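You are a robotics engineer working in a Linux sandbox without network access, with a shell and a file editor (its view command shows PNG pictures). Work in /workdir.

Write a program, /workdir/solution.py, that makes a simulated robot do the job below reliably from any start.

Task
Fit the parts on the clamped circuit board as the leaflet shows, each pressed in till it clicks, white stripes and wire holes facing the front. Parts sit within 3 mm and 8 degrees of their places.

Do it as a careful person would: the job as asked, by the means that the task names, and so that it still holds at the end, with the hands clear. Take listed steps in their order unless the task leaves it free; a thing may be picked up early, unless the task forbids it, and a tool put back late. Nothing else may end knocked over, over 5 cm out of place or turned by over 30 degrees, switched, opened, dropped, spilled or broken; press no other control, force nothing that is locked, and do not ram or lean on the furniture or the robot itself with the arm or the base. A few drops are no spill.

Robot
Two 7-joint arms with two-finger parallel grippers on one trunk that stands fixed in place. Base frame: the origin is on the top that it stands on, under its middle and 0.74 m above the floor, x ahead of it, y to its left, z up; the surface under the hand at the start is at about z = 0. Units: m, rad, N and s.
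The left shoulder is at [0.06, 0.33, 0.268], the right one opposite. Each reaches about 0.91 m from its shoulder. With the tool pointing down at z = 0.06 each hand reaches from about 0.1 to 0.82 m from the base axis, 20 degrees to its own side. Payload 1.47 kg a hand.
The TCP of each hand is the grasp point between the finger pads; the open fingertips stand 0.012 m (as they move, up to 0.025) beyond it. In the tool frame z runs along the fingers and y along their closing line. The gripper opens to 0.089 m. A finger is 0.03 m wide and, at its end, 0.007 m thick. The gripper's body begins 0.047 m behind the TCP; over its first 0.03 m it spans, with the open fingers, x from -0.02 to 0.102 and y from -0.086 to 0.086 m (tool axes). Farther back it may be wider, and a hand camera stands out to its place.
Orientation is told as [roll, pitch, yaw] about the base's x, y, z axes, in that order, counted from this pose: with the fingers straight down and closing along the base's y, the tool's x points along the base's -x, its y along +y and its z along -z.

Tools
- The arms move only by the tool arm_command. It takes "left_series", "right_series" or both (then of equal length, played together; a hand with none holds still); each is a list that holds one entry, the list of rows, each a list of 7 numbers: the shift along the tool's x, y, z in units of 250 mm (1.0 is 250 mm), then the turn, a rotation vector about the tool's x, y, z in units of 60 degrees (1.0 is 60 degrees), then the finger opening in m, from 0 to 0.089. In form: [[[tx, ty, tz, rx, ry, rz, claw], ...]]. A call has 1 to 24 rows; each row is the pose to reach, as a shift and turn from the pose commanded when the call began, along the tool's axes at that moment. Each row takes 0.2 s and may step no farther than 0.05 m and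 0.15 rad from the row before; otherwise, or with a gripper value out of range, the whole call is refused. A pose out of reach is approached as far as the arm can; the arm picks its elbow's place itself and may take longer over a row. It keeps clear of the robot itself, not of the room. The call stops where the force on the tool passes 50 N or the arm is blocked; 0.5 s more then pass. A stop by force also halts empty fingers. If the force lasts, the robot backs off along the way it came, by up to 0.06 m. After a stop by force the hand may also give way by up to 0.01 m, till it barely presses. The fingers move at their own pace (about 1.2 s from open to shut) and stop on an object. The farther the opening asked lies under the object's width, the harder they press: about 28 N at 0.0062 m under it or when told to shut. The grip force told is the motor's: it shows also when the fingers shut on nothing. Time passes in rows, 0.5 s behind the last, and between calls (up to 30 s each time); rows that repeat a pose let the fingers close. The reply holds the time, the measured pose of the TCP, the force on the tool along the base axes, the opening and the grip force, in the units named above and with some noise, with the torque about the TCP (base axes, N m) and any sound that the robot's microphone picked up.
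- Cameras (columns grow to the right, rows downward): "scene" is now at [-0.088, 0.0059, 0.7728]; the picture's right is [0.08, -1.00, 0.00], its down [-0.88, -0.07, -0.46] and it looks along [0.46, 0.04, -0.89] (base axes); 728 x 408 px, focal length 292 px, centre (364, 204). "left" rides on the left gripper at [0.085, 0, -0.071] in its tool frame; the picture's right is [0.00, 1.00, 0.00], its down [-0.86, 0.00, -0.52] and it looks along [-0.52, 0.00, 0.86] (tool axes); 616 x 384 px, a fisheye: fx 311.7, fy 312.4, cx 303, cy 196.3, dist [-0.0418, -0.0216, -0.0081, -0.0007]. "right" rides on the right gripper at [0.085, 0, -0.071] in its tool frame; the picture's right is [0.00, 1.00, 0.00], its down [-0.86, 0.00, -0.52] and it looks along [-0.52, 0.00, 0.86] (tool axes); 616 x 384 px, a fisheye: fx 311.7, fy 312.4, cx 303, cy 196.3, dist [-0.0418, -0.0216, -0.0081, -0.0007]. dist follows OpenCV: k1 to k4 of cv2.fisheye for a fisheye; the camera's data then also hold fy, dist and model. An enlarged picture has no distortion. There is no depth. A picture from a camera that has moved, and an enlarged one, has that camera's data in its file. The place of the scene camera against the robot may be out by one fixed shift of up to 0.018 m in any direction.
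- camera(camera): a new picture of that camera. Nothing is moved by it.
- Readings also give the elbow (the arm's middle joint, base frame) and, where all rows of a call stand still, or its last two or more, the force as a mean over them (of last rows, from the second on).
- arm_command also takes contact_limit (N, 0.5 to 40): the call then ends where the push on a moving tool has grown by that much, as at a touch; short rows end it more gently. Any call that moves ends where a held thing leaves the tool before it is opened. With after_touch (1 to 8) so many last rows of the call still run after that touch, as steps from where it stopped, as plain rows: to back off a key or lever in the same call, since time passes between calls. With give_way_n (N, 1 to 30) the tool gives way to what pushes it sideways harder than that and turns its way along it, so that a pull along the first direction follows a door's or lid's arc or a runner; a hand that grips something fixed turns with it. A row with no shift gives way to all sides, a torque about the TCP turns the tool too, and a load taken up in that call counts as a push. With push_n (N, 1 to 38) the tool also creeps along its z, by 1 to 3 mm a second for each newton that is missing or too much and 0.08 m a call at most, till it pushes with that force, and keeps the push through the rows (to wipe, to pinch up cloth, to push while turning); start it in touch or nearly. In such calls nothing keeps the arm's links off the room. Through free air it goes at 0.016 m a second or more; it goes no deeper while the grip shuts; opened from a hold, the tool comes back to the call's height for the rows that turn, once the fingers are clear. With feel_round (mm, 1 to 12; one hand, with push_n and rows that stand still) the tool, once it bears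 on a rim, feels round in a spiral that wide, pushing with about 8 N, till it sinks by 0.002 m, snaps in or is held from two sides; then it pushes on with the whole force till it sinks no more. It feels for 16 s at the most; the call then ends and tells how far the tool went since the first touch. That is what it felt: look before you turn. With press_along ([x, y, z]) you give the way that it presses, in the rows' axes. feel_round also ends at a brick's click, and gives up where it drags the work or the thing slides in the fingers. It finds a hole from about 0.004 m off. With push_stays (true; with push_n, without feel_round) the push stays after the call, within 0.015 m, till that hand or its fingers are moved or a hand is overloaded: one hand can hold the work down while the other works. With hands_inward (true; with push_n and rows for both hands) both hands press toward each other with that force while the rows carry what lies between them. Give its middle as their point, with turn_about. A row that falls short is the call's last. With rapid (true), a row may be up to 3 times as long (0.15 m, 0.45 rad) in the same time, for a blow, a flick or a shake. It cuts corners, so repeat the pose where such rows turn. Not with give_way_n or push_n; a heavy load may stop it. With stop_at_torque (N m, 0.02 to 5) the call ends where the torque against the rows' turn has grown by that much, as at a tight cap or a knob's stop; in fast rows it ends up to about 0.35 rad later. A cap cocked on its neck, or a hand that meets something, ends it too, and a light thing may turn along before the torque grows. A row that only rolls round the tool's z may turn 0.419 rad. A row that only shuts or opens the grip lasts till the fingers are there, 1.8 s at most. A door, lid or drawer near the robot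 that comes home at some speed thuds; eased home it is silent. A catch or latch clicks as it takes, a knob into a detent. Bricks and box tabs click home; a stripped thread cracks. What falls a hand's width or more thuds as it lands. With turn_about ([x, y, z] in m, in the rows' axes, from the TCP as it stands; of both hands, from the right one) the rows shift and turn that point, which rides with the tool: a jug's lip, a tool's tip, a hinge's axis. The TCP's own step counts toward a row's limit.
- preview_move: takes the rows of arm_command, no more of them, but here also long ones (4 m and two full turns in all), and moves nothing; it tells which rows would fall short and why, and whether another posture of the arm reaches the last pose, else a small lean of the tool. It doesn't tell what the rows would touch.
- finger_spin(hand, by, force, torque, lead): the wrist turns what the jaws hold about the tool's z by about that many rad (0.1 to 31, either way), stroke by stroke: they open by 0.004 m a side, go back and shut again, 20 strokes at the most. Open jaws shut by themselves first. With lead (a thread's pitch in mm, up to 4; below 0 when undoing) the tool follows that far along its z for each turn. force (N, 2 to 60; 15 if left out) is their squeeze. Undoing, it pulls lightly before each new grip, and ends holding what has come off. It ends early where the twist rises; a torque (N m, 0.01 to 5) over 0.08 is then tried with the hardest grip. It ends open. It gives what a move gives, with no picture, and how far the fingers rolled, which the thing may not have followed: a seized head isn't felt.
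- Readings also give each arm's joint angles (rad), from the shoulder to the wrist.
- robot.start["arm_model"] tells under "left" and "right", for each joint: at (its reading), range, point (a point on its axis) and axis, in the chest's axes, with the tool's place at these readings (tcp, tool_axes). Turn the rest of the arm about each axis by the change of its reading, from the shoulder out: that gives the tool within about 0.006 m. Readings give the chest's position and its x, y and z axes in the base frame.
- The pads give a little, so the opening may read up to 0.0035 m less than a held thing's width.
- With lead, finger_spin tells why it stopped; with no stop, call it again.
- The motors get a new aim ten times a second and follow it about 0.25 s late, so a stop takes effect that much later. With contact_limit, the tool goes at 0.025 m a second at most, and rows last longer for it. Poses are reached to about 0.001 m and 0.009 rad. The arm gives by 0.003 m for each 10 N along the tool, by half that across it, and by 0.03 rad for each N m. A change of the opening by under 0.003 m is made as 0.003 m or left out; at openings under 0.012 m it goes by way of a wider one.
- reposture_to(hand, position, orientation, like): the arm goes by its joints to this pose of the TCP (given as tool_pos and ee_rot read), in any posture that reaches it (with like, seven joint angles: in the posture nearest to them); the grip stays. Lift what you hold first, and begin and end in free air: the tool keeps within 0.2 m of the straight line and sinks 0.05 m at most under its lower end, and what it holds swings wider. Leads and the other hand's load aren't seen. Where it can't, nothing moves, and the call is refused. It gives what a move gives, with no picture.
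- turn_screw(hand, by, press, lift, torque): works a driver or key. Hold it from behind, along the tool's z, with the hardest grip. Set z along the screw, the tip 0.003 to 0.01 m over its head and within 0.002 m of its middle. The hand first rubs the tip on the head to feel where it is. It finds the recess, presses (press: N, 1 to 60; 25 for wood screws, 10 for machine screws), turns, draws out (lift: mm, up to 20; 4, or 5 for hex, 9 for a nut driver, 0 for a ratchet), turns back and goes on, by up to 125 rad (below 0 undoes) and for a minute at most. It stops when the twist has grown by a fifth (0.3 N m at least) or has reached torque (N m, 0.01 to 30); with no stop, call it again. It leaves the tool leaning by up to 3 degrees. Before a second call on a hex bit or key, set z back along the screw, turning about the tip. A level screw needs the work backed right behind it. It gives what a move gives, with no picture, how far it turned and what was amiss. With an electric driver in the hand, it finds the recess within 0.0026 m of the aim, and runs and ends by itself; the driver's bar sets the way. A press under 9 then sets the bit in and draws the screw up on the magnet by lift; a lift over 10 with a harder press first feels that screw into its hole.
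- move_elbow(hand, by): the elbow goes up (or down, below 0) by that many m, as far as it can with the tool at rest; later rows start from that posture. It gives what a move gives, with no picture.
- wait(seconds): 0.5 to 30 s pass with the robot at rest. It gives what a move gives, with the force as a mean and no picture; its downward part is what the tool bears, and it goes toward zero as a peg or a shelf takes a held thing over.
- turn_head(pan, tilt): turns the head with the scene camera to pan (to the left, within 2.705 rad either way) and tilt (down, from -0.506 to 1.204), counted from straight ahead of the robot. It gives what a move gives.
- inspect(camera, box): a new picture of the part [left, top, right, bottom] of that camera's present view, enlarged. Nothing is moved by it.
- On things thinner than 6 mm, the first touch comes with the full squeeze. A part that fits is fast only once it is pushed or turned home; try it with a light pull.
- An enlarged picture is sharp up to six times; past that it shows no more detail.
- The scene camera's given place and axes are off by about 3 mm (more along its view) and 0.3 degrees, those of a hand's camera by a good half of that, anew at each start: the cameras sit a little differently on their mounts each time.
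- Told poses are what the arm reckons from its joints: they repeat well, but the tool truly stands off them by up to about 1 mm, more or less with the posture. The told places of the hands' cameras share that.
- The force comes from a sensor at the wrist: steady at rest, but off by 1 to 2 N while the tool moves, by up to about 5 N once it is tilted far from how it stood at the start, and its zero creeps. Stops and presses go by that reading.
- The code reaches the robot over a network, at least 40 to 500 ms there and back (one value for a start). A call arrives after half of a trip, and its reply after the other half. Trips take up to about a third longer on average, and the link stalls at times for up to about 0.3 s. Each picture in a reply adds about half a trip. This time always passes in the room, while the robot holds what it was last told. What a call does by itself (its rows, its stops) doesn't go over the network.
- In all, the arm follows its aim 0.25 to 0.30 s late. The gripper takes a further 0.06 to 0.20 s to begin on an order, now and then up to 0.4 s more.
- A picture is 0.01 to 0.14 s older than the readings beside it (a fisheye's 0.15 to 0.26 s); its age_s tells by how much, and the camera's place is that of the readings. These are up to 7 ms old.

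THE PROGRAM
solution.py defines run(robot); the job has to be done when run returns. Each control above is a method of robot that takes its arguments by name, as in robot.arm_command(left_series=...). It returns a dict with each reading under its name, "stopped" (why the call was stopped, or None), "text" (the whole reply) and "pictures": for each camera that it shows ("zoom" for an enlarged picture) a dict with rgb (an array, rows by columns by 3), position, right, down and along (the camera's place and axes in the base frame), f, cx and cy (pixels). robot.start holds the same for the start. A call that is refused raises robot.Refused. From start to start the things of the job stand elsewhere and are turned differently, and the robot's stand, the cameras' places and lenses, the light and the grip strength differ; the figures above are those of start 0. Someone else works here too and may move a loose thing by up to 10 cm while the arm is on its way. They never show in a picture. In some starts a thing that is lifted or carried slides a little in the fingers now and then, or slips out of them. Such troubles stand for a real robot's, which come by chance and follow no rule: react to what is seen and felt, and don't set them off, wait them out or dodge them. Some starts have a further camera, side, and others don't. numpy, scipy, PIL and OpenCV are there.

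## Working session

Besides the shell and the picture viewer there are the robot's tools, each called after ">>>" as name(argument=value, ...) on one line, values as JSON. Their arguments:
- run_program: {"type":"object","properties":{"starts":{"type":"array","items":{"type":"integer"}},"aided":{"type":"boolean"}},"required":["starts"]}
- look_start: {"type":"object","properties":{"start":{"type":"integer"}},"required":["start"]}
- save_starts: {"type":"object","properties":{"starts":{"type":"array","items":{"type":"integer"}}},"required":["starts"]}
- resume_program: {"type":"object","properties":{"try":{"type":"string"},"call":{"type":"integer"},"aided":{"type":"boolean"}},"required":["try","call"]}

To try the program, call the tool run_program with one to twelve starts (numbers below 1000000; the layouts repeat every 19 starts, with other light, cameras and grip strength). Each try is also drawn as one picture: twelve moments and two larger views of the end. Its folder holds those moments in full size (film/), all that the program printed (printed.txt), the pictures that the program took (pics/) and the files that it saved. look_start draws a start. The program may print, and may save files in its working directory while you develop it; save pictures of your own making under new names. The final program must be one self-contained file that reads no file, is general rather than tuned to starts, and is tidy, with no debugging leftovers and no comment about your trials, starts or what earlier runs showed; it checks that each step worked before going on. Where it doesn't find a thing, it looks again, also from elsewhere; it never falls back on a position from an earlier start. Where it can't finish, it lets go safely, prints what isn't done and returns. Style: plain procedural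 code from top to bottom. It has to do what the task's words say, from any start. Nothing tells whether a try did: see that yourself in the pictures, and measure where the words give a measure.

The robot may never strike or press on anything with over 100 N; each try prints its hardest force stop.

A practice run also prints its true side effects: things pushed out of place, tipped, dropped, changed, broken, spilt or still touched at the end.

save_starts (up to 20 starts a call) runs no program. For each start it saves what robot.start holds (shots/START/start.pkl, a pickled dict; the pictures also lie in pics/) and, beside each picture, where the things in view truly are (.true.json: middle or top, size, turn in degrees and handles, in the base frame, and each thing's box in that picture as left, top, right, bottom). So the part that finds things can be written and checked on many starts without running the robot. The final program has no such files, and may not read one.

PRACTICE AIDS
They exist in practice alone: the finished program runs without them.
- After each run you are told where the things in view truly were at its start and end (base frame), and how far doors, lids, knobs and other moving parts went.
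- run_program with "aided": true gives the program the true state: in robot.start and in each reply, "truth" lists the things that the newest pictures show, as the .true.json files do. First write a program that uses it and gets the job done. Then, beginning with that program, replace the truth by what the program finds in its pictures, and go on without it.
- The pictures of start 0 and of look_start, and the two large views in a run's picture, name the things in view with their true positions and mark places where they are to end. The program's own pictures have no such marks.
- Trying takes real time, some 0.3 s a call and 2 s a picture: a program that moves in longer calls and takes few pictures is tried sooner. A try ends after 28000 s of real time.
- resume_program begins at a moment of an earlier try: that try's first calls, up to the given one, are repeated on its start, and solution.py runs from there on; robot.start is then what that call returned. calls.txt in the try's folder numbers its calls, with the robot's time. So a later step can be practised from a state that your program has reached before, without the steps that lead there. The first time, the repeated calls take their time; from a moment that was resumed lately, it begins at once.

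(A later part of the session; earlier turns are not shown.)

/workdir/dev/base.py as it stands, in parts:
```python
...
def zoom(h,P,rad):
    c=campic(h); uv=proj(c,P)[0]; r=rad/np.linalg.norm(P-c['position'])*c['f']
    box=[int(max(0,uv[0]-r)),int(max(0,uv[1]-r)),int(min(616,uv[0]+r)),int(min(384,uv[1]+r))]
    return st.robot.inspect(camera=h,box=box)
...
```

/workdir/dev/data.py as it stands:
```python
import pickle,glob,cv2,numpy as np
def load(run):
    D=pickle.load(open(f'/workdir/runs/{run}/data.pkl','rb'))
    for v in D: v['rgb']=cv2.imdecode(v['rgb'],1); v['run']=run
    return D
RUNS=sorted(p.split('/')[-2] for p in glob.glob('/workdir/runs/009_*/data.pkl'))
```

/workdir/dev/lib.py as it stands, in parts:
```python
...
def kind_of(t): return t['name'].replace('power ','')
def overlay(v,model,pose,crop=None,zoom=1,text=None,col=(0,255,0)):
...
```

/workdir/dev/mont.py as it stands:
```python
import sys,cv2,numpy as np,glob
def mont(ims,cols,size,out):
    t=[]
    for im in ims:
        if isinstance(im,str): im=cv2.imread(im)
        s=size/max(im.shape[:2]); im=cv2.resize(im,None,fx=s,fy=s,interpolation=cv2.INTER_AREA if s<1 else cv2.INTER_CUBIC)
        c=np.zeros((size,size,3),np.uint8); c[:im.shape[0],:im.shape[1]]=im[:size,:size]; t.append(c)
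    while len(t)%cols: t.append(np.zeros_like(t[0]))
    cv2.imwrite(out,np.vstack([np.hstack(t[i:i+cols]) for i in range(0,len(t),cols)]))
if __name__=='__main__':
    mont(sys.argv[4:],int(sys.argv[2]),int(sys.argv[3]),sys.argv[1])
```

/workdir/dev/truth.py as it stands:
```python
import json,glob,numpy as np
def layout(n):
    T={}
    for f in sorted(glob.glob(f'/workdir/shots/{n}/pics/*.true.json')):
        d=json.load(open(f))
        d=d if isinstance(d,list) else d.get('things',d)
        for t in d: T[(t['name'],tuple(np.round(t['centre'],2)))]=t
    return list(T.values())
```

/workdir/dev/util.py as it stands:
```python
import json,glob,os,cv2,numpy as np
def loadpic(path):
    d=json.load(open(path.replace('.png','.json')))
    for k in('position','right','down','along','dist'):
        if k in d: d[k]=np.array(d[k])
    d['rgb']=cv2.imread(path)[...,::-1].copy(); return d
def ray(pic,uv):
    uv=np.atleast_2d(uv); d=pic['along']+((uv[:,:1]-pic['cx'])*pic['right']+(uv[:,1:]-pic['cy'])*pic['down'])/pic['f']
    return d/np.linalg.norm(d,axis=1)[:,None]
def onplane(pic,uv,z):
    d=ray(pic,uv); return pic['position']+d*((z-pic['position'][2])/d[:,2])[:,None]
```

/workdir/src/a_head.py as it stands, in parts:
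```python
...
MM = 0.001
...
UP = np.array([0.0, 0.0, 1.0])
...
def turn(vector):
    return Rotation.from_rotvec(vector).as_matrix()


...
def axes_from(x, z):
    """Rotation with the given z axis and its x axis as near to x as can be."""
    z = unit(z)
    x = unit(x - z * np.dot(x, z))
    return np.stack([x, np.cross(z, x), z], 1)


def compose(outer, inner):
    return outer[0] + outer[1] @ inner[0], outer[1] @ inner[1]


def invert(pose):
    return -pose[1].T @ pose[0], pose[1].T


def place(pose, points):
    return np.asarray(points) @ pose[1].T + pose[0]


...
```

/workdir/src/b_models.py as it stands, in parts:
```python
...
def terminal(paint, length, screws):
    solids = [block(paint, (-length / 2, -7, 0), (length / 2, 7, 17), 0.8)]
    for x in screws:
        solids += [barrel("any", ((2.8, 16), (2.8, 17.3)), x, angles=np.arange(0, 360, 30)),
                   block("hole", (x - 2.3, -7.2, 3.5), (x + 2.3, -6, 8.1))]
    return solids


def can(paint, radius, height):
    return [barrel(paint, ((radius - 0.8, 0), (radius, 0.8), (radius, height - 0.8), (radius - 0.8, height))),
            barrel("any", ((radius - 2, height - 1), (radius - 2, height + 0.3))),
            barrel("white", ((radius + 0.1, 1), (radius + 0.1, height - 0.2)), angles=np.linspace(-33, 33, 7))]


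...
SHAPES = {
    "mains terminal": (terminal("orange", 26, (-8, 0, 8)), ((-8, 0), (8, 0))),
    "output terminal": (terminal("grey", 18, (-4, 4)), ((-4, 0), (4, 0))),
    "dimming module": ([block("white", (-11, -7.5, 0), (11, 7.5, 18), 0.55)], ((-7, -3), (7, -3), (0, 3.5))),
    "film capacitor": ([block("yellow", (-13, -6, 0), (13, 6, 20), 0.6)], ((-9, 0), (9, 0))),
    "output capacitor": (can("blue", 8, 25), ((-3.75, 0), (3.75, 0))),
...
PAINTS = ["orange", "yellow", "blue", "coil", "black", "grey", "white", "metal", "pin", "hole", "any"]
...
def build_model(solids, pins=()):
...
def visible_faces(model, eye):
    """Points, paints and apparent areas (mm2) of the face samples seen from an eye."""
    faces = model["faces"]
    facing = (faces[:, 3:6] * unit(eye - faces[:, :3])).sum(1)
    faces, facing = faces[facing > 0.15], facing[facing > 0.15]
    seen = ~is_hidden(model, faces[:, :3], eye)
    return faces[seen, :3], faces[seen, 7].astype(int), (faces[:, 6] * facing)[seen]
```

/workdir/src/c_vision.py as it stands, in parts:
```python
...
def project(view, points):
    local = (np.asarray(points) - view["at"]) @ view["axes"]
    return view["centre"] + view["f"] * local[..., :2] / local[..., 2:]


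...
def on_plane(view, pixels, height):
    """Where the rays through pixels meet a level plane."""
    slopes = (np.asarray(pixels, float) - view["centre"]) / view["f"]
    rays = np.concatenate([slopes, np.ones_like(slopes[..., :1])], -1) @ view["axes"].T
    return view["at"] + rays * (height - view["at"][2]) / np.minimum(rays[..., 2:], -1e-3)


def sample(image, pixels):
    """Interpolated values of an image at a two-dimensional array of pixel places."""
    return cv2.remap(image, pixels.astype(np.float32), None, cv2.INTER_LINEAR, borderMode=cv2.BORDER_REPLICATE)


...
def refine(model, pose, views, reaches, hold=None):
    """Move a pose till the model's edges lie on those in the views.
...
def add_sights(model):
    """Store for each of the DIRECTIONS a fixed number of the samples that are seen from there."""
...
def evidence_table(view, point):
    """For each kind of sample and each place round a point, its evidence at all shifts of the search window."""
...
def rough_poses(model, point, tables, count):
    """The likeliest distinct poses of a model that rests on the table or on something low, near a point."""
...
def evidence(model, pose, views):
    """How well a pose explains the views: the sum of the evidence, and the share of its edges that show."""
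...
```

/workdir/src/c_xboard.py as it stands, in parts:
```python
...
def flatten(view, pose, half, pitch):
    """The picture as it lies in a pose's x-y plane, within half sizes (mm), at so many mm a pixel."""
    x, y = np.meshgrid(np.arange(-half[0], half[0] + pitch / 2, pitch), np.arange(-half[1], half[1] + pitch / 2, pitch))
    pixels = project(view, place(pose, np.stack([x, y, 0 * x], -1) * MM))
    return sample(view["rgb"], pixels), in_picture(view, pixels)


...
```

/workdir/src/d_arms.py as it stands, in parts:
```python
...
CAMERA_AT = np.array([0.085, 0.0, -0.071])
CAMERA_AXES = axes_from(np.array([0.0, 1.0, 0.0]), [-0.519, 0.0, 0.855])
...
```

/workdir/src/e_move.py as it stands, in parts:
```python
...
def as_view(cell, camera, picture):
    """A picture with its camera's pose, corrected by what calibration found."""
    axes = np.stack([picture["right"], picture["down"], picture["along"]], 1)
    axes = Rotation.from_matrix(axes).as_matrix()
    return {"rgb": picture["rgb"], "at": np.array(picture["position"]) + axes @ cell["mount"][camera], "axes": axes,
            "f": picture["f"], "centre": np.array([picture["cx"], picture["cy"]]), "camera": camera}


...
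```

View /workdir/pics/m.png

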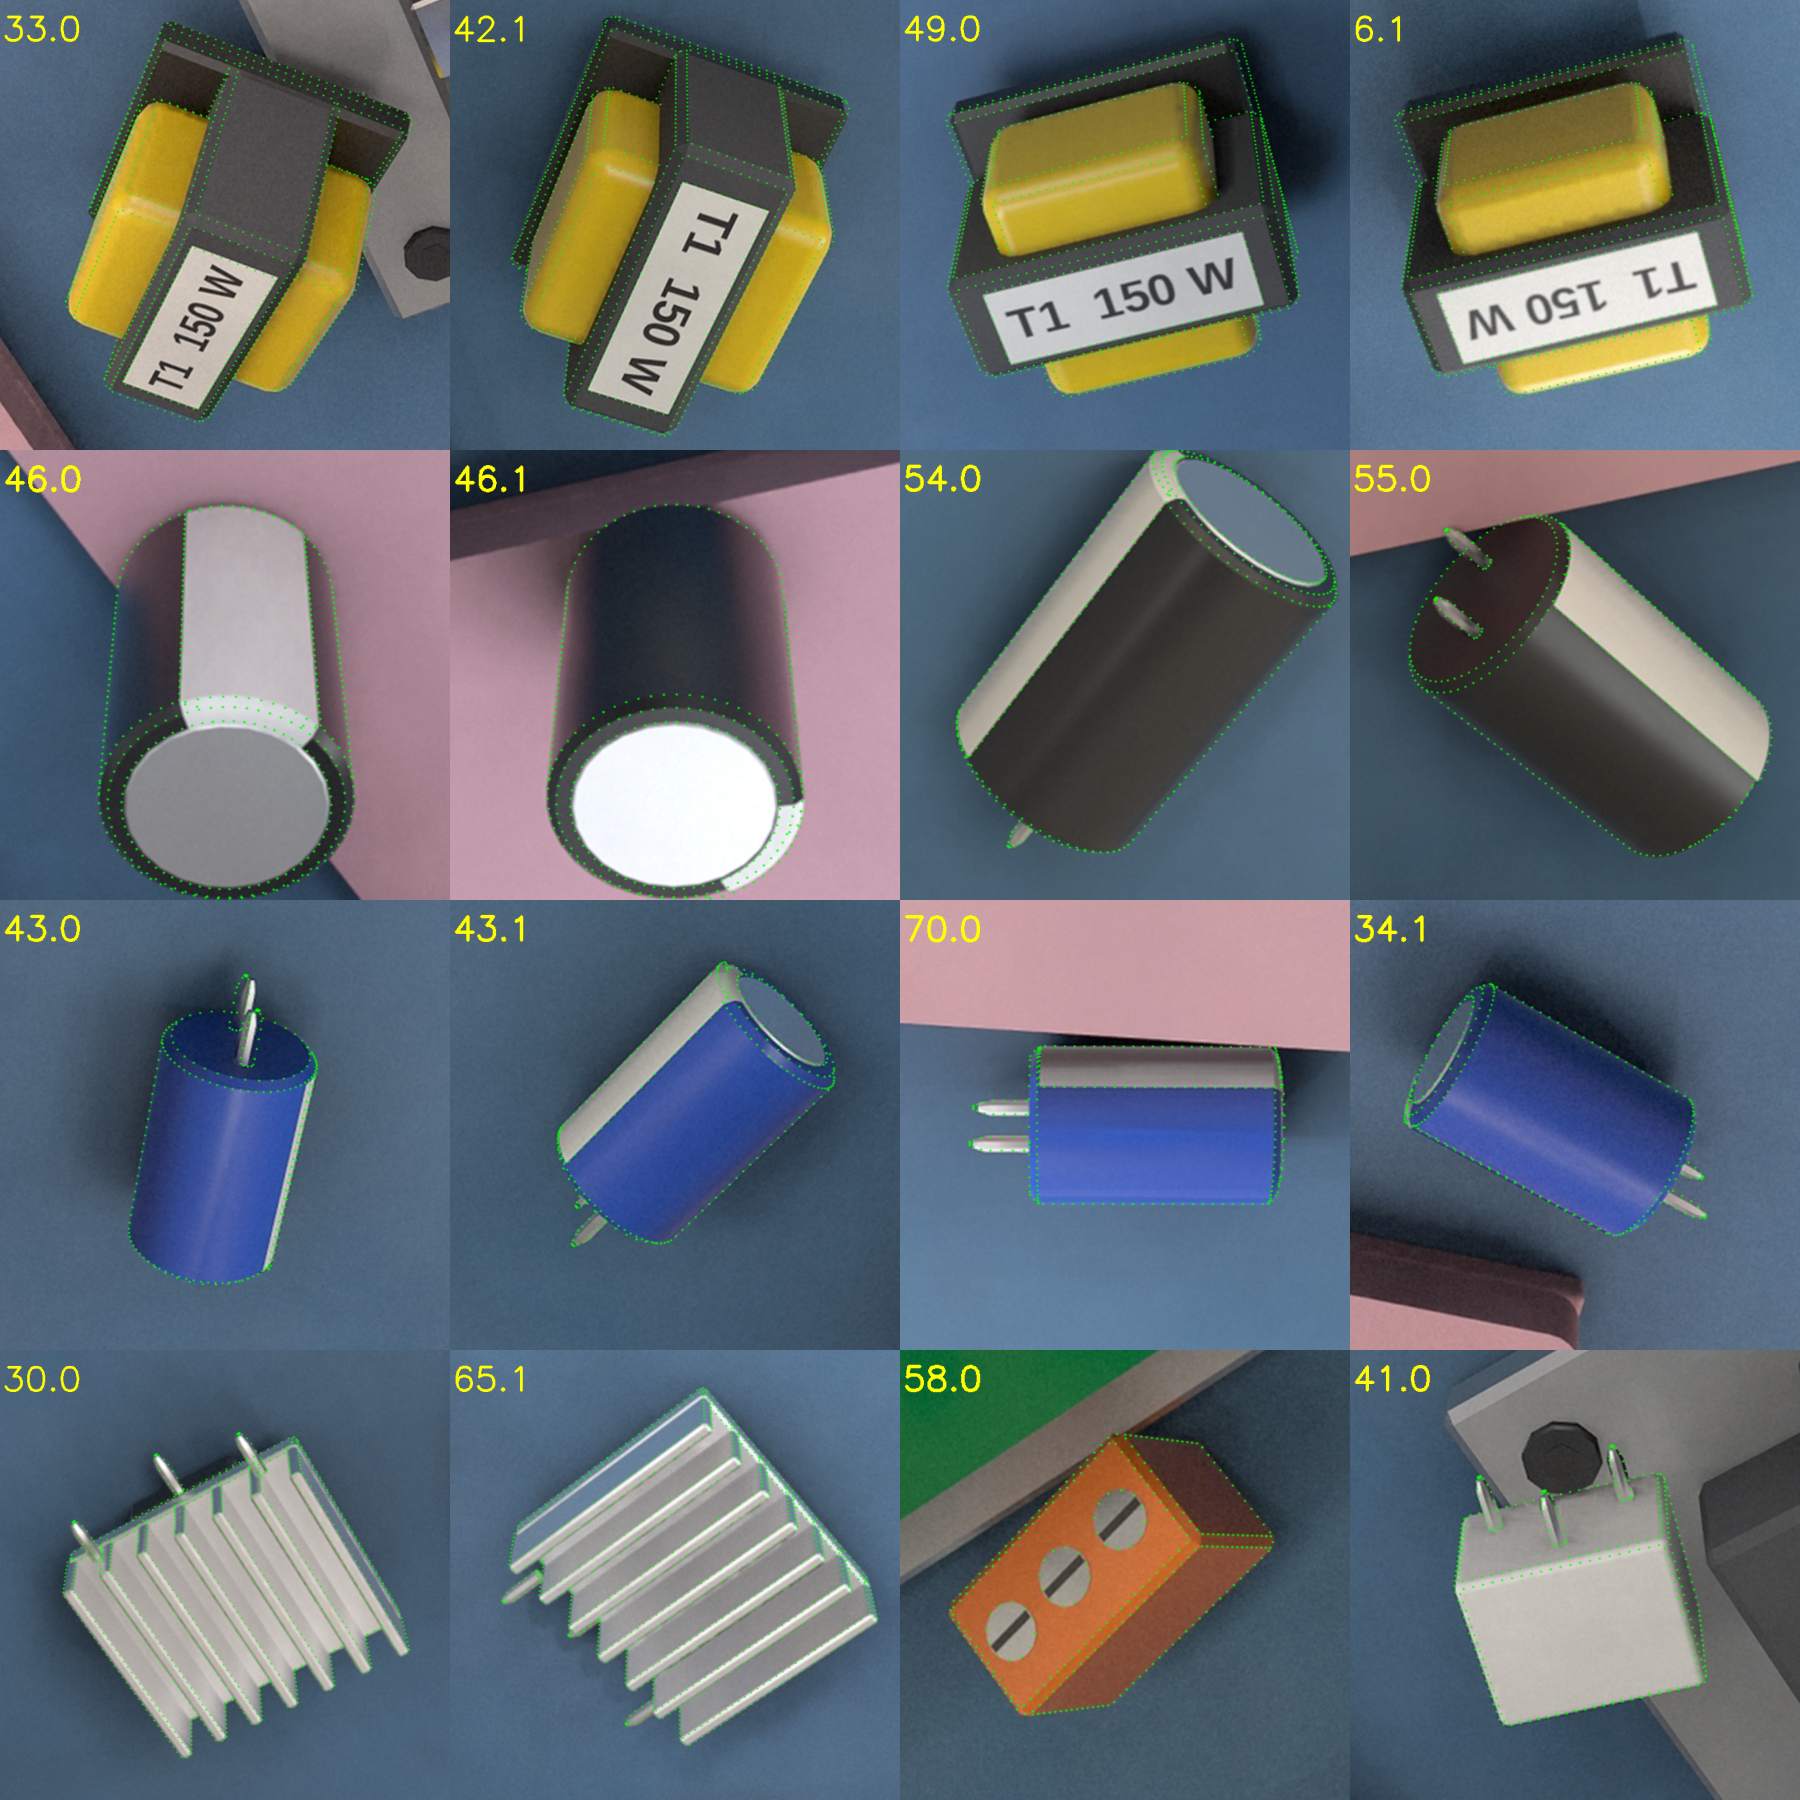

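```bash
cd /workdir && sed -i 's/barrel("white", ((radius + 0.1, 1), (radius + 0.1, height - 0.2)), angles=np.linspace(-33, 33, 7))\]/barrel("white", ((radius + 0.1, 1), (radius + 0.1, height - 0.7), (radius - 0.7, height + 0.1),\n                             (radius - 2.2, height + 0.1)), angles=np.linspace(-33, 33, 7))]/' src/b_models.py && cat >> dev/lib.py <<'E'
from util import loadpic
def picview(path):
    p=loadpic(path); v=as_view({'mount':{'x':np.zeros(3)}},'x',p); v['path']=path; return v
E
python3 - <<'E'
import sys; sys.path.insert(0,'dev')
from lib import *
from truth import layout
M={k:add_sights(build_model(*s)) for k,s in SHAPES.items()}
fs=sorted(glob.glob('runs/005_start0/pics/*zoom.png')); T=[t for t in layout(0) if t['size'][0]<.05]
ims=[]; out=[]
for i in range(11):
    g=[picview(f) for f in fs[4*i:4*i+4]]
    c=on_plane(g[0],[308,308],0.008); t=min(T,key=lambda t:np.linalg.norm(np.array(t['centre'])[:2]-c[:2])); k=kind_of(t); m=M[k]; P=np.array(t['centre'])
    R=rough_poses(m,P,[evidence_table(v,P) for v in g[:2]],10); R=[refine(m,p,g,(2,1.2,.6)) for p in R]; E=np.array([evidence(m,p,g) for p in R]); p=R[E[:,0].argmax()]
    print(k,np.sort(E[:,0])[::-1][:3].round(0),p[1][2].round(2)); out.append((k,p,[{a:b for a,b in v.items() if isinstance(a,str)} for v in g]))
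    if 'terminal' in k or 'cooler' in k:
        y=-8 if 'cooler' in k else -7
        v=max(g,key=lambda v:-place(invert(p),v['at'])[1]); q=refine(m,p,[v],(1,.5),np.diag([.3,.3,.3,0,0,0]))
        f,_=flatten(v,compose(q,(np.array([0,y,15])*MM,turn([np.pi/2,0,0]))),(20,20),0.1); f=f[::-1,:,::-1].copy()
        for a in range(0,401,50): f[a,::4]=(0,255,0); f[::4,a]=(0,255,0)
        ims.append(f)
pickle.dump(out,open('dev/fit0.pkl','wb'))
F=pickle.load(open('dev/fit1.pkl','rb')); L=[]
for k,p,g in F:
    if k=='transformer':
        t=g[0]['truth']; d=(np.degrees(np.arctan2(p[1][1,0],p[1][0,0]))-t['yaw']+180)%360-180
        if abs(d)>90: p=(p[0],p[1]@turn(UP*np.pi))
        p=refine(M[k],p,g,(2,1,.5)); f,_=flatten(g[0],compose(p,(UP*28.2*MM,np.eye(3))),(20,5),0.1); L.append(f[::-1,:,::-1])
ims.append(np.vstack(L[:4])); ims.append(np.vstack(L[4:8]))
mont(ims,5,401,'pics/m.png')
E
```

```text
mains terminal [111. 108.  64.] [-0.01 -1.   -0.01]
film capacitor [175. 175. 157.] [ 0.    1.   -0.04]
ring choke [53. 44.  8.] [ 0.    0.99 -0.12]
dimming module [116.  74.  72.] [ 0.04  1.   -0.  ]
bulk capacitor [262. 250. 249.] [-0.4  -0.92  0.01]
bulk capacitor [92. 86. 85.] [-0.75  0.66  0.05]
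transformer [267. 184. 152.] [ 0.03 -0.02  1.  ]
transistor cooler [279. 137. 136.] [-0.36  0.91 -0.21]
output capacitor [203. 170. 158.] [ 1.    0.01 -0.01]
output capacitor [120. 108.  99.] [ 1.    0.02 -0.  ]
output terminal [128.  98.  92.] [-0.    1.   -0.01]
```

View /workdir/pics/m.png

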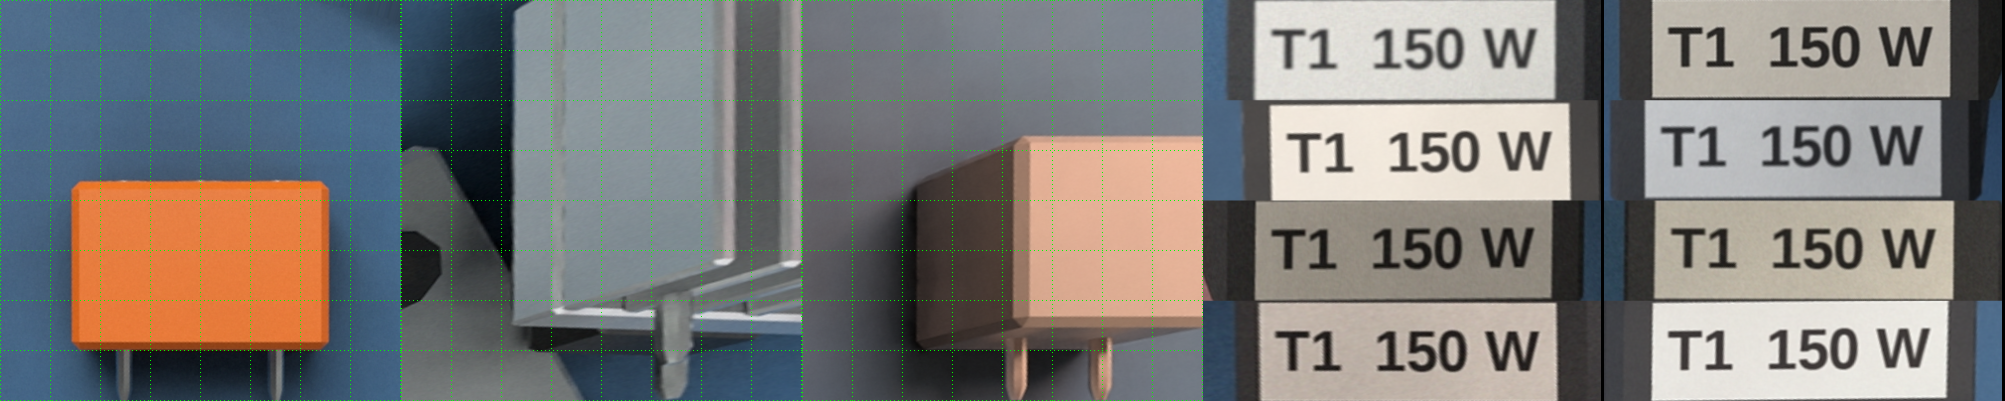

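```bash
cd /workdir && python3 dev/mont.py pics/m.png 4 440 runs/006_start0/pics/0{32,35,39,41,42,43}_zoom.png runs/007_start0/pics/0{50,53}_zoom.png
```

```text
[ WARN:0@0.061] global loadsave.cpp:275 findDecoder imread_('runs/006_start0/pics/043_zoom.png'): can't open/read file: check file path/integrity
Traceback (most recent call last):
  File "/workdir/dev/mont.py", line 11, in <module>
    mont(sys.argv[4:],int(sys.argv[2]),int(sys.argv[3]),sys.argv[1])
    ~~~~^^^^^^^^^^^^^^^^^^^^^^^^^^^^^^^^^^^^^^^^^^^^^^^^^^^^^^^^^^^^
  File "/workdir/dev/mont.py", line 6, in mont
    s=size/max(im.shape[:2]); im=cv2.resize(im,None,fx=s,fy=s,interpolation=cv2.INTER_AREA if s<1 else cv2.INTER_CUBIC)
               ^^^^^^^^
AttributeError: 'NoneType' object has no attribute 'shape'
```

View /workdir/pics/m.png

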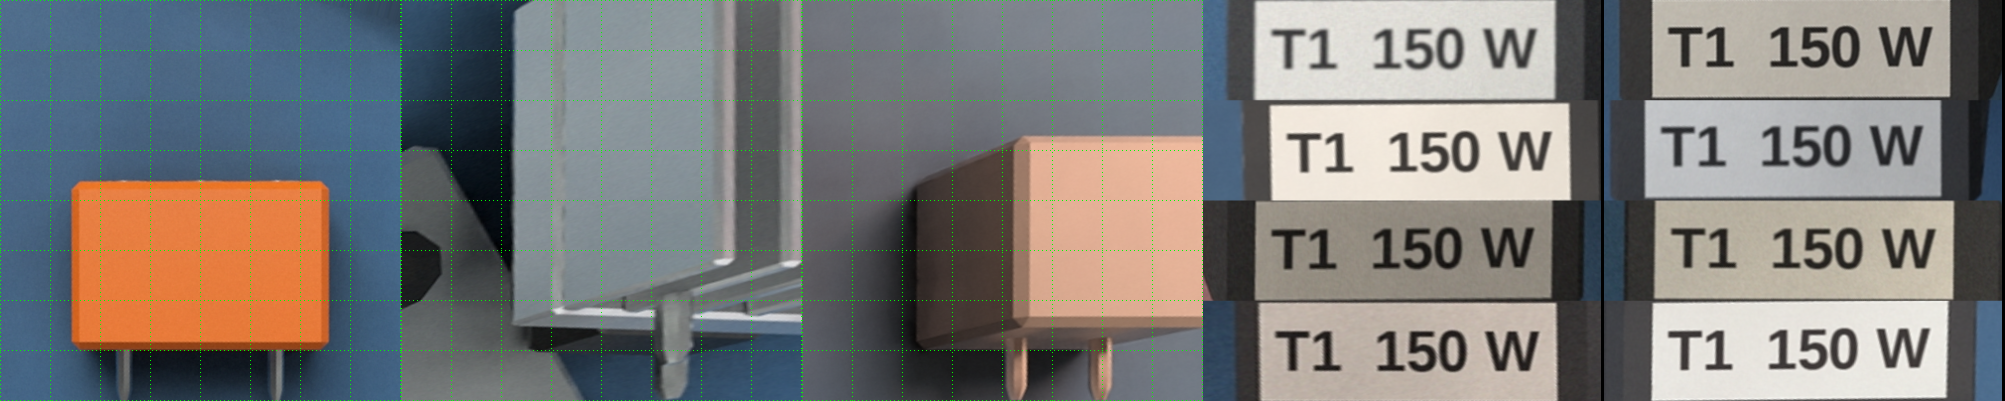

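```bash
cd /workdir && F="$(ls runs/006_start0/pics/*zoom.png | tail -6) $(ls runs/007_start0/pics/*zoom.png | tail -4)"; echo $F; python3 dev/mont.py pics/m.png 5 360 $F
```

```text
runs/006_start0/pics/032_zoom.png runs/006_start0/pics/034_zoom.png runs/006_start0/pics/035_zoom.png runs/006_start0/pics/039_zoom.png runs/006_start0/pics/041_zoom.png runs/006_start0/pics/042_zoom.png runs/007_start0/pics/050_zoom.png runs/007_start0/pics/053_zoom.png runs/007_start0/pics/117_zoom.png runs/007_start0/pics/128_zoom.png
```

View /workdir/pics/m.png

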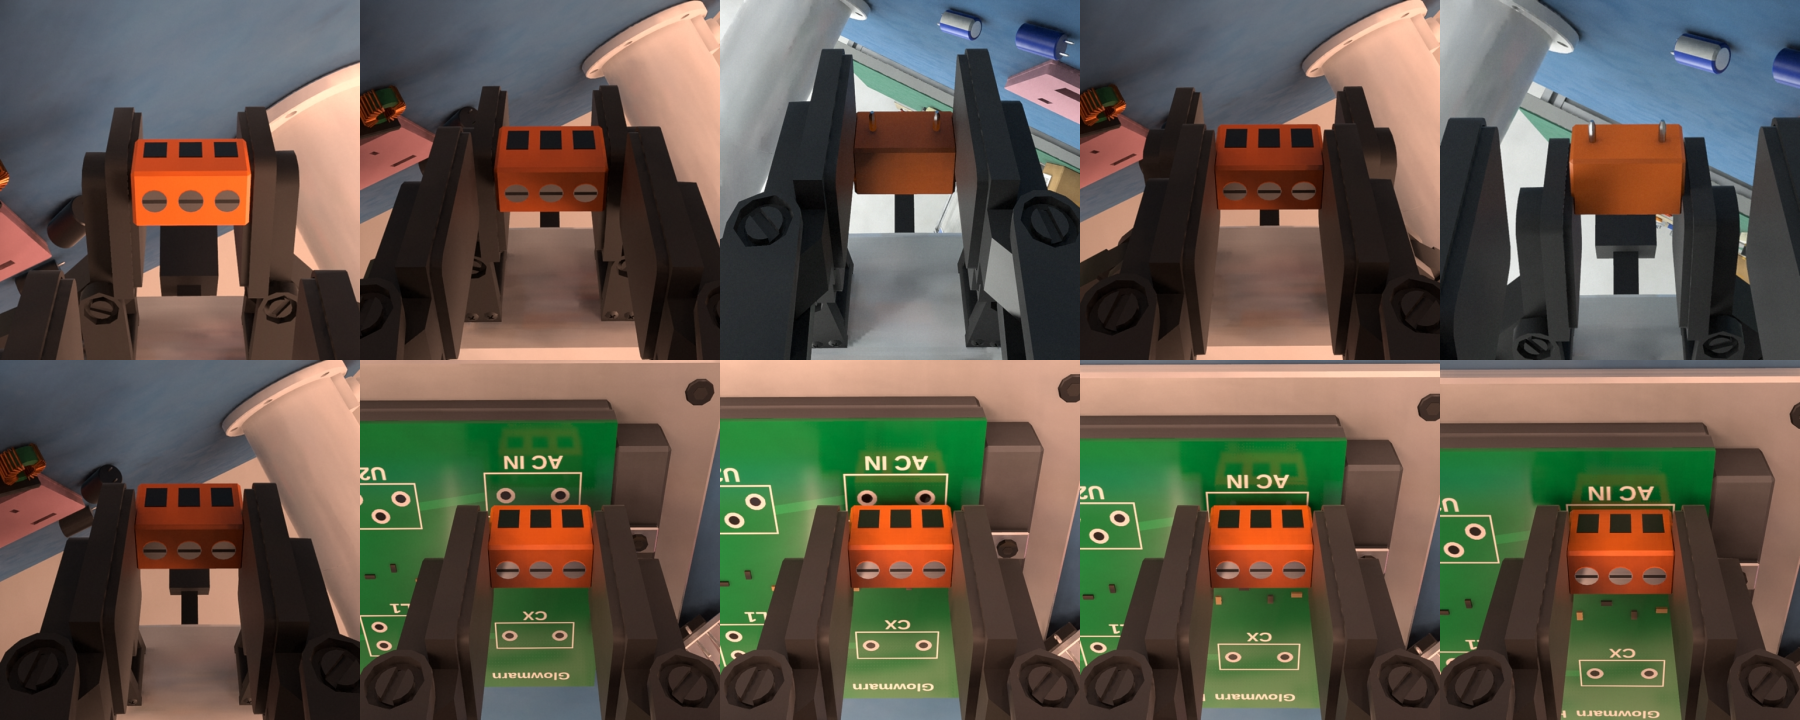

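```bash
cd /workdir && python3 - <<'E'
import sys; sys.path.insert(0,'dev')
from lib import *
k='mains terminal'; S=SHAPES[k]; m=build_model([s for s in S[0] if s[0]!='hole'],S[1]); ims=[]
for f in('runs/007_start0/pics/050_zoom.png','runs/006_start0/pics/042_zoom.png'):
    v=picview(f); R=v['axes']@CAMERA_AXES.T; tool=(v['at']-R@CAMERA_AT,R); best=None
    for dx in range(-6,7,2):
        for dz in range(-6,7,2):
            p=compose(tool,(np.array([dx,0,25+9+dz])*MM,axes_from(np.array([0,1.,0]),-UP)))
            if p[1][:,1]@R[:,0]>0: p=(p[0],p[1]@turn(UP*np.pi))
            p=refine(m,p,[v],(3,1.5,.6)); e=evidence(m,p,[v])[1]
            if best is None or e>best[0]: best=e,p
    p=best[1]; print(best[0],compose(invert(tool),p))
    f,_=flatten(v,compose(p,(np.array([0,-7,10])*MM,turn([np.pi/2,0,0]))),(15,10),0.05); f=f[::-1,:,::-1].copy()
    d=f[...,2]<0.5*np.median(f[150:200,100:500,2]); n,l,st,_=cv2.connectedComponentsWithStats(d.astype(np.uint8))
    print([(s[0]*.05-15,(s[0]+s[2])*.05-15,20-(s[1]+s[3])*.05,20-s[1]*.05) for s in st[1:] if 5000<s[4]<30000])
    ims+=[overlay(v,m,p,crop=20,zoom=3),f]
mont(ims,4,450,'pics/m.png')
E
```

```text
0.6662849995058596 (array([0.   , 0.   , 0.034]), array([[-0.004, -1.   , -0.01 ],
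       [-1.   ,  0.004, -0.   ],
       [ 0.   ,  0.01 , -1.   ]]))
[(np.float64(-15.0), np.float64(-10.399999999999999), np.float64(-0.05000000000000071), np.float64(20.0)), (np.float64(-10.0), np.float64(15.05), np.float64(-0.05000000000000071), np.float64(20.0)), (np.float64(5.5), np.float64(10.75), np.float64(2.6499999999999986), np.float64(9.85)), (np.float64(-10.6), np.float64(-5.399999999999999), np.float64(2.599999999999998), np.float64(9.75)), (np.float64(-2.549999999999999), np.float64(2.650000000000002), np.float64(2.599999999999998), np.float64(9.799999999999999))]
0.679982288042341 (array([-0.   ,  0.   ,  0.034]), array([[-0.002, -1.   , -0.004],
       [-1.   ,  0.002,  0.004],
       [-0.004,  0.004, -1.   ]]))
[(np.float64(-15.0), np.float64(-5.6), np.float64(3.099999999999998), np.float64(20.0)), (np.float64(11.900000000000002), np.float64(15.05), np.float64(2.75), np.float64(20.0)), (np.float64(-10.75), np.float64(-5.449999999999999), np.float64(2.5), np.float64(9.799999999999999)), (np.float64(-2.5999999999999996), np.float64(2.6000000000000014), np.float64(2.5), np.float64(9.75)), (np.float64(5.5), np.float64(10.75), np.float64(2.5), np.float64(9.799999999999999))]
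```

View /workdir/pics/m.png

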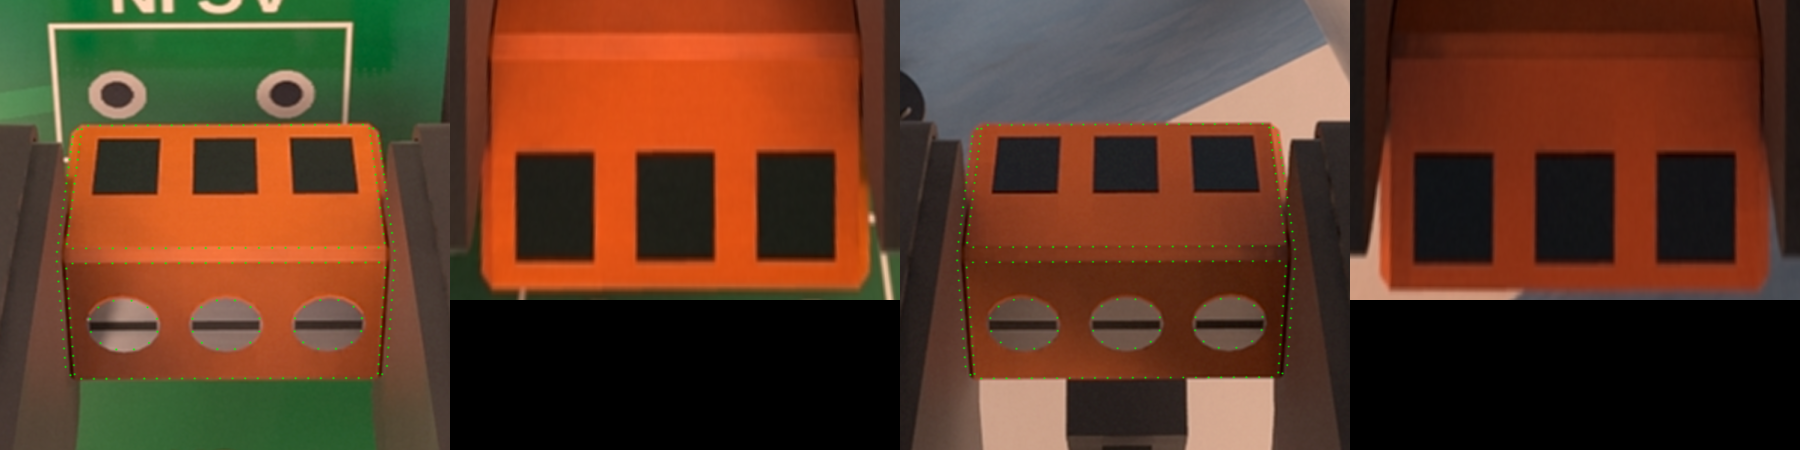

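```bash
cd /workdir && sed -i 's/block("hole", (x - 2.3, -7.2, 3.5), (x + 2.3, -6, 8.1))/block("hole", (x - 2.6, -7.3, 3), (x + 2.6, -6, 10))/' src/b_models.py && python3 - <<'E'
import sys; sys.path.insert(0,'dev')
from lib import *
F=pickle.load(open('dev/fit1.pkl','rb'))+pickle.load(open('dev/fit0.pkl','rb'))
M={k:build_model(*s) for k,s in SHAPES.items()}
def tone(rgb):
    l=np.log(rgb.astype(np.float32)+12); return np.stack([l[...,2]-l[...,0],l[...,1]-(l[...,0]+l[...,2])/2,l.mean(-1)],-1)
def matref(rgb):
    t=tone(cv2.resize(rgb,None,fx=.125,fy=.125,interpolation=cv2.INTER_AREA)).reshape(-1,3); t=t[t[:,1]<0.3]
    c=np.median(t[t[:,0]>np.percentile(t[:,0],75)],0)
    for _ in range(4): c=np.median(t[np.hypot(t[:,0]-c[0],1.5*(t[:,1]-c[1]))<0.12],0)
    return c
by={}; S={}
for k,p,g in F:
    for v in g:
        c=matref(v['rgb']); by.setdefault((v.get('run','005'),v['camera']),[]).append(c)
        q=refine(M[k],p,[v],(1,.5),np.diag([.3,.3,.3,0,0,0])); pts,pa,ar=visible_faces(M[k],place(invert(q),v['at']))
        t=sample(tone(cv2.GaussianBlur(v['rgb'],(0,0),1.5)),project(v,place(q,pts))[None])[0]-c
        for a in set(pa): S.setdefault((PAINTS[a],k[:12]),[]).append(t[pa==a])
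        T=tone(cv2.GaussianBlur(v['rgb'],(0,0),1.5))[::12,::12].reshape(-1,3)-c; S.setdefault(('all',''),[]).append(T)
for r in RUNS:
    for v in load(r):
        if v['tag'] in('handsurvey','survey'): by.setdefault((r,v['camera']+' surv'),[]).append(matref(v['rgb']))
for k in sorted(by): a=np.array(by[k]); print(k,a.min(0).round(2),a.max(0).round(2))
im=np.full((900,1500,3),255,np.uint8)
cols=dict(orange=(0,120,255),yellow=(0,220,220),blue=(255,0,0),coil=(0,60,150),black=(0,0,0),grey=(128,128,128),white=(200,200,255),metal=(200,200,0),pin=(255,0,255),all=(150,220,150))
for k in sorted(S):
    a=np.vstack(S[k]); 
    if k[0] not in('any','hole','pin'): print(k,[np.percentile(a[:,i],[5,50,95]).round(2).tolist() for i in range(3)])
    if k[0] in cols:
        for t in a[::max(1,len(a)//(30000 if k[0]=='all' else 1500))]:
            cv2.circle(im,(int(1150+t[0]*350),int(250-t[1]*250)),1,cols[k[0]],-1); cv2.circle(im,(int(1150+t[0]*350),int(680-t[2]*130)),1,cols[k[0]],-1)
cv2.imwrite('pics/m.png',im)
E
```

```text
('005', 'x') [ 0.09 -0.02  4.44] [0.63 0.06 4.99]
('009_start11', 'left') [0.52 0.03 4.38] [0.61 0.05 4.73]
('009_start11', 'left surv') [0.56 0.04 4.55] [0.58 0.05 4.58]
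('009_start11', 'right') [0.49 0.02 4.34] [0.59 0.04 4.67]
('009_start11', 'right surv') [0.56 0.04 4.58] [0.58 0.04 4.78]
('009_start11', 'scene surv') [0.53 0.02 4.57] [0.54 0.03 4.65]
('009_start14', 'left') [0.49 0.03 4.31] [0.56 0.04 4.69]
('009_start14', 'left surv') [0.51 0.03 4.55] [0.52 0.04 4.57]
('009_start14', 'right') [0.45 0.02 4.49] [0.54 0.04 4.73]
('009_start14', 'right surv') [0.49 0.03 4.69] [0.5  0.03 4.71]
('009_start14', 'scene surv') [0.52 0.03 4.51] [0.55 0.04 4.6 ]
('009_start16', 'left') [0.59 0.02 4.6 ] [0.65 0.03 4.66]
('009_start16', 'left surv') [0.61 0.03 4.51] [0.62 0.03 4.58]
('009_start16', 'right') [0.44 0.02 4.29] [0.51 0.04 4.55]
('009_start16', 'right surv') [0.48 0.03 4.5 ] [0.5  0.04 4.57]
('009_start16', 'scene surv') [0.61 0.04 4.53] [0.64 0.05 4.61]
('009_start5', 'left') [0.43 0.02 4.43] [0.52 0.04 4.66]
('009_start5', 'left surv') [0.48 0.02 4.55] [0.48 0.03 4.69]
('009_start5', 'right') [0.44 0.01 4.47] [0.5  0.02 4.61]
('009_start5', 'right surv') [0.49 0.02 4.6 ] [0.49 0.02 4.68]
('009_start5', 'scene surv') [0.51 0.02 4.51] [0.53 0.03 4.63]
('009_start6', 'left') [0.47 0.02 4.26] [0.55 0.05 4.57]
('009_start6', 'left surv') [0.51 0.03 4.28] [0.52 0.04 4.46]
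('009_start6', 'right') [0.48 0.03 4.37] [0.56 0.04 4.53]
('009_start6', 'right surv') [0.5  0.03 4.52] [0.52 0.04 4.71]
('009_start6', 'scene surv') [0.52 0.05 4.61] [0.55 0.05 4.68]
('009_start7', 'left') [0.58 0.01 4.32] [0.67 0.03 4.78]
('009_start7', 'left surv') [0.62 0.02 4.62] [0.63 0.02 4.72]
('009_start7', 'right') [0.59 0.01 4.44] [0.65 0.03 4.64]
('009_start7', 'right surv') [0.62 0.02 4.6 ] [0.64 0.03 4.81]
('009_start7', 'scene surv') [0.61 0.02 4.43] [0.64 0.03 4.5 ]
('009_start8', 'left') [0.4  0.04 4.27] [0.48 0.06 4.64]
('009_start8', 'left surv') [0.43 0.05 4.51] [0.44 0.05 4.6 ]
('009_start8', 'right') [0.39 0.04 4.33] [0.47 0.06 4.56]
('009_start8', 'right surv') [0.44 0.05 4.54] [0.46 0.05 4.6 ]
('009_start8', 'scene surv') [0.45 0.05 4.48] [0.47 0.06 4.53]
('009_start9', 'left') [0.48 0.02 4.55] [0.54 0.03 4.8 ]
('009_start9', 'left surv') [0.51 0.03 4.57] [0.52 0.03 4.73]
('009_start9', 'right') [0.49 0.02 4.56] [0.57 0.04 4.86]
('009_start9', 'right surv') [0.54 0.03 4.69] [0.56 0.03 4.75]
('009_start9', 'scene surv') [0.54 0.03 4.55] [0.56 0.03 4.65]
('all', '') [[-0.78, -0.01, 0.04], [-0.19, -0.0, 0.02], [-0.72, -0.0, 0.52]]
('black', 'bulk capacit') [[-0.66, -0.53, -0.05], [-0.15, -0.04, -0.01], [-0.97, -0.58, 0.27]]
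('black', 'ring choke') [[-0.75, -0.46, -0.15], [-0.09, -0.04, -0.01], [-1.23, -0.66, -0.09]]
('black', 'transformer') [[-1.12, -0.54, -0.26], [-0.06, -0.03, 0.13], [-1.23, -0.54, -0.03]]
('black', 'transistor c') [[-0.6, -0.49, -0.09], [-0.05, -0.04, -0.02], [-0.83, -0.1, 0.39]]
('blue', 'output capac') [[-0.38, 0.47, 0.74], [-0.25, -0.21, -0.05], [-0.81, -0.16, 0.29]]
('coil', 'ring choke') [[-1.87, -1.23, -0.17], [-0.15, -0.02, 0.39], [-1.0, -0.4, 0.24]]
('grey', 'output termi') [[-0.56, -0.5, -0.27], [-0.05, -0.03, -0.02], [-0.68, 0.3, 0.5]]
('metal', 'transistor c') [[-0.6, -0.53, -0.15], [-0.06, -0.03, -0.02], [-0.0, 0.43, 0.91]]
('orange', 'mains termin') [[-2.31, -1.68, -0.92], [-0.21, -0.08, 0.12], [-0.71, 0.0, 0.28]]
('white', 'bulk capacit') [[-0.67, -0.55, -0.22], [-0.07, -0.04, -0.01], [-0.86, -0.28, 0.91]]
('white', 'dimming modu') [[-0.62, -0.55, -0.41], [-0.04, -0.02, 0.01], [-0.5, 0.69, 0.86]]
('white', 'output capac') [[-0.61, -0.46, 0.53], [-0.23, -0.04, -0.02], [-0.44, 0.16, 0.7]]
('white', 'transformer') [[-0.63, -0.57, -0.43], [-0.03, -0.02, 0.02], [-0.13, 0.73, 0.86]]
('yellow', 'film capacit') [[-2.16, -1.53, -0.87], [0.09, 0.35, 0.59], [-0.63, 0.17, 0.39]]
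('yellow', 'transformer') [[-2.27, -1.64, -0.98], [0.11, 0.35, 0.63], [-0.54, 0.07, 0.45]]
```

View /workdir/pics/m.png

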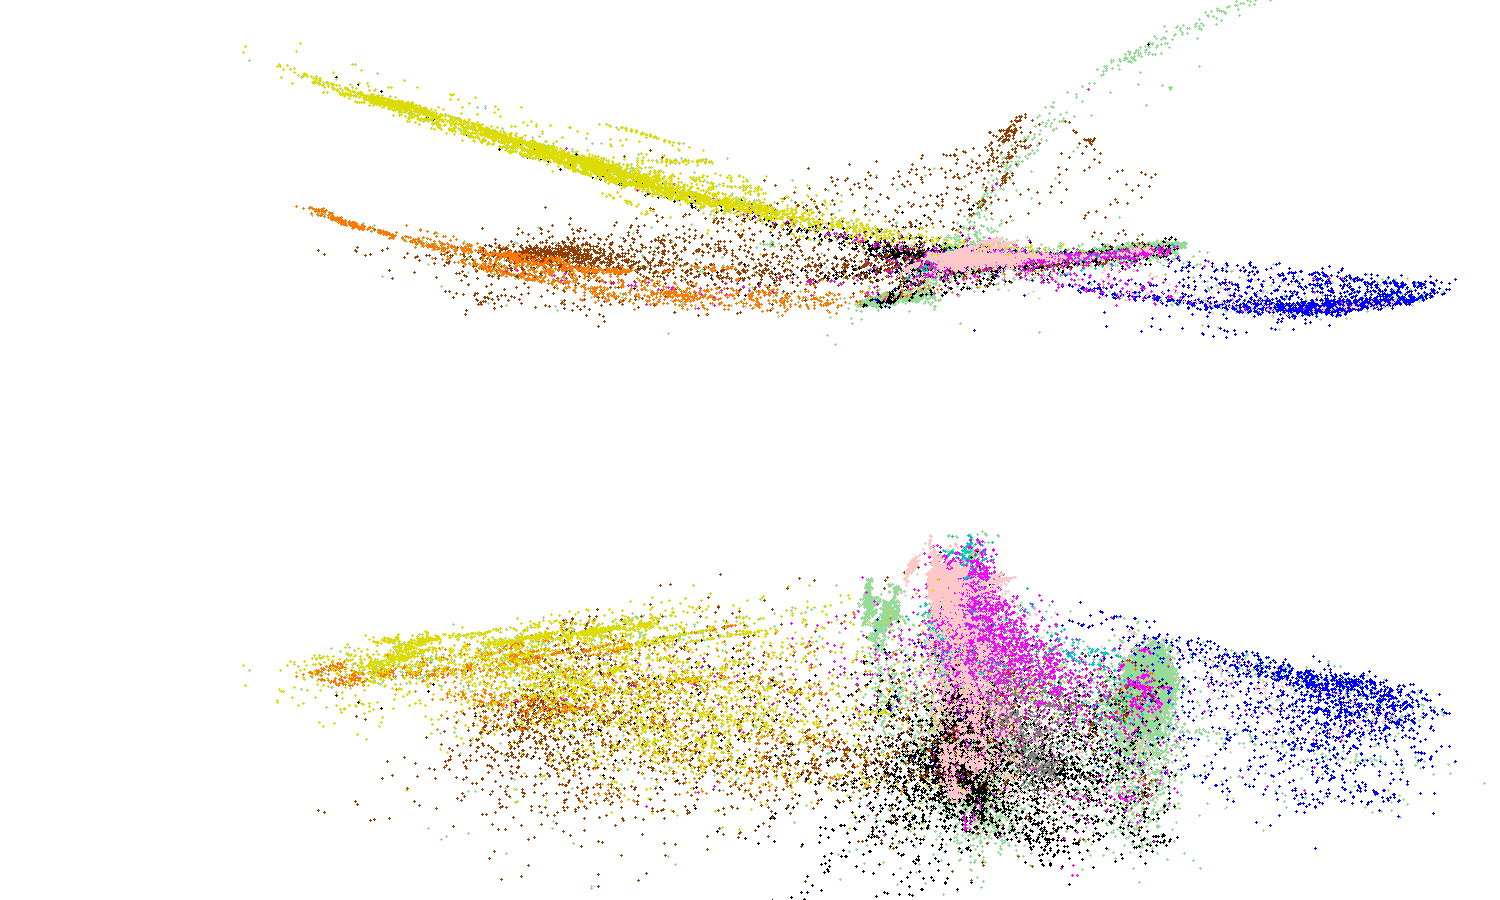

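```bash
cd /workdir && python3 - <<'E'
import sys; sys.path.insert(0,'dev')
from lib import *
def tone(rgb):
    l=np.log(rgb.astype(np.float32)+12); return np.stack([l[...,2]-l[...,0],l[...,1]-(l[...,0]+l[...,2])/2,l.mean(-1)],-1)
def matref(rgb):
    t=tone(cv2.resize(rgb,None,fx=.125,fy=.125,interpolation=cv2.INTER_AREA)).reshape(-1,3); t=t[t[:,1]<0.3]
    c=np.median(t[t[:,0]>np.percentile(t[:,0],75)],0)
    for _ in range(4): c=np.median(t[np.hypot(t[:,0]-c[0],1.5*(t[:,1]-c[1]))<0.12],0)
    return c
print([ (f.split('/')[-1][:5],round(float(loadpic(f)['position'][1]),2),round(float(matref(loadpic(f)['rgb'])[0]),2)) for f in sorted(glob.glob('runs/005_start0/pics/*.png'))][:48])
for c in('left','right','scene'): print(c,[round(float(matref(loadpic(f'shots/{n}/pics/000_{c}.png')['rgb'])[0]),2) for n in range(19)])
E
```

```text
[('000_l', 0.19, 0.6), ('000_r', -0.06, 0.17), ('000_s', 0.01, 0.49), ('006_z', 0.35, 0.57), ('009_z', 0.31, 0.62), ('011_z', 0.24, 0.63), ('014_z', 0.36, 0.54), ('020_z', -0.36, 0.14), ('023_z', -0.33, 0.18), ('025_z', -0.26, 0.11), ('028_z', -0.37, 0.13), ('035_z', 0.16, 0.54), ('037_z', 0.13, 0.62), ('040_z', 0.06, 0.62), ('042_z', 0.17, 0.55), ('049_z', -0.12, 0.12), ('051_z', -0.09, 0.19), ('054_z', -0.02, 0.16), ('056_z', -0.14, 0.16), ('063_z', 0.29, 0.52), ('065_z', 0.27, 0.59), ('067_z', 0.26, 0.6), ('069_z', 0.26, 0.6), ('076_z', 0.35, 0.61), ('078_z', 0.35, 0.61), ('080_z', 0.32, 0.6), ('083_z', 0.43, 0.56), ('089_z', -0.08, 0.12), ('091_z', -0.05, 0.18), ('094_z', 0.02, 0.09), ('096_z', -0.09, 0.1), ('102_z', 0.16, 0.55), ('104_z', 0.13, 0.6), ('107_z', 0.06, 0.61), ('109_z', 0.17, 0.53), ('115_z', -0.2, 0.13), ('117_z', -0.17, 0.21), ('120_z', -0.1, 0.14), ('122_z', -0.21, 0.16), ('128_z', -0.15, 0.13), ('130_z', -0.12, 0.21), ('132_z',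 -0.05, 0.14), ('135_z', -0.16, 0.15), ('140_z', -0.13, 0.11), ('143_z', -0.1, 0.18), ('145_z', -0.03, 0.12), ('147_z', -0.14, 0.11), ('154_z', 0.28, 0.56)]
left [0.6, 0.53, 0.51, 0.47, 0.48, 0.49, 0.54, 0.66, 0.46, 0.53, 0.55, 0.59, 0.46, 0.55, 0.55, 0.58, 0.65, 0.54, 0.49]
right [0.17, 0.53, 0.52, 0.5, 0.54, 0.5, 0.53, 0.64, 0.46, 0.56, 0.63, 0.58, 0.52, 0.56, 0.51, 0.51, 0.51, 0.56, 0.65]
scene [0.49, 0.53, 0.52, 0.5, 0.54, 0.52, 0.52, 0.62, 0.46, 0.55, 0.59, 0.52, 0.5, 0.57, 0.53, 0.53, 0.62, 0.55, 0.5]
```

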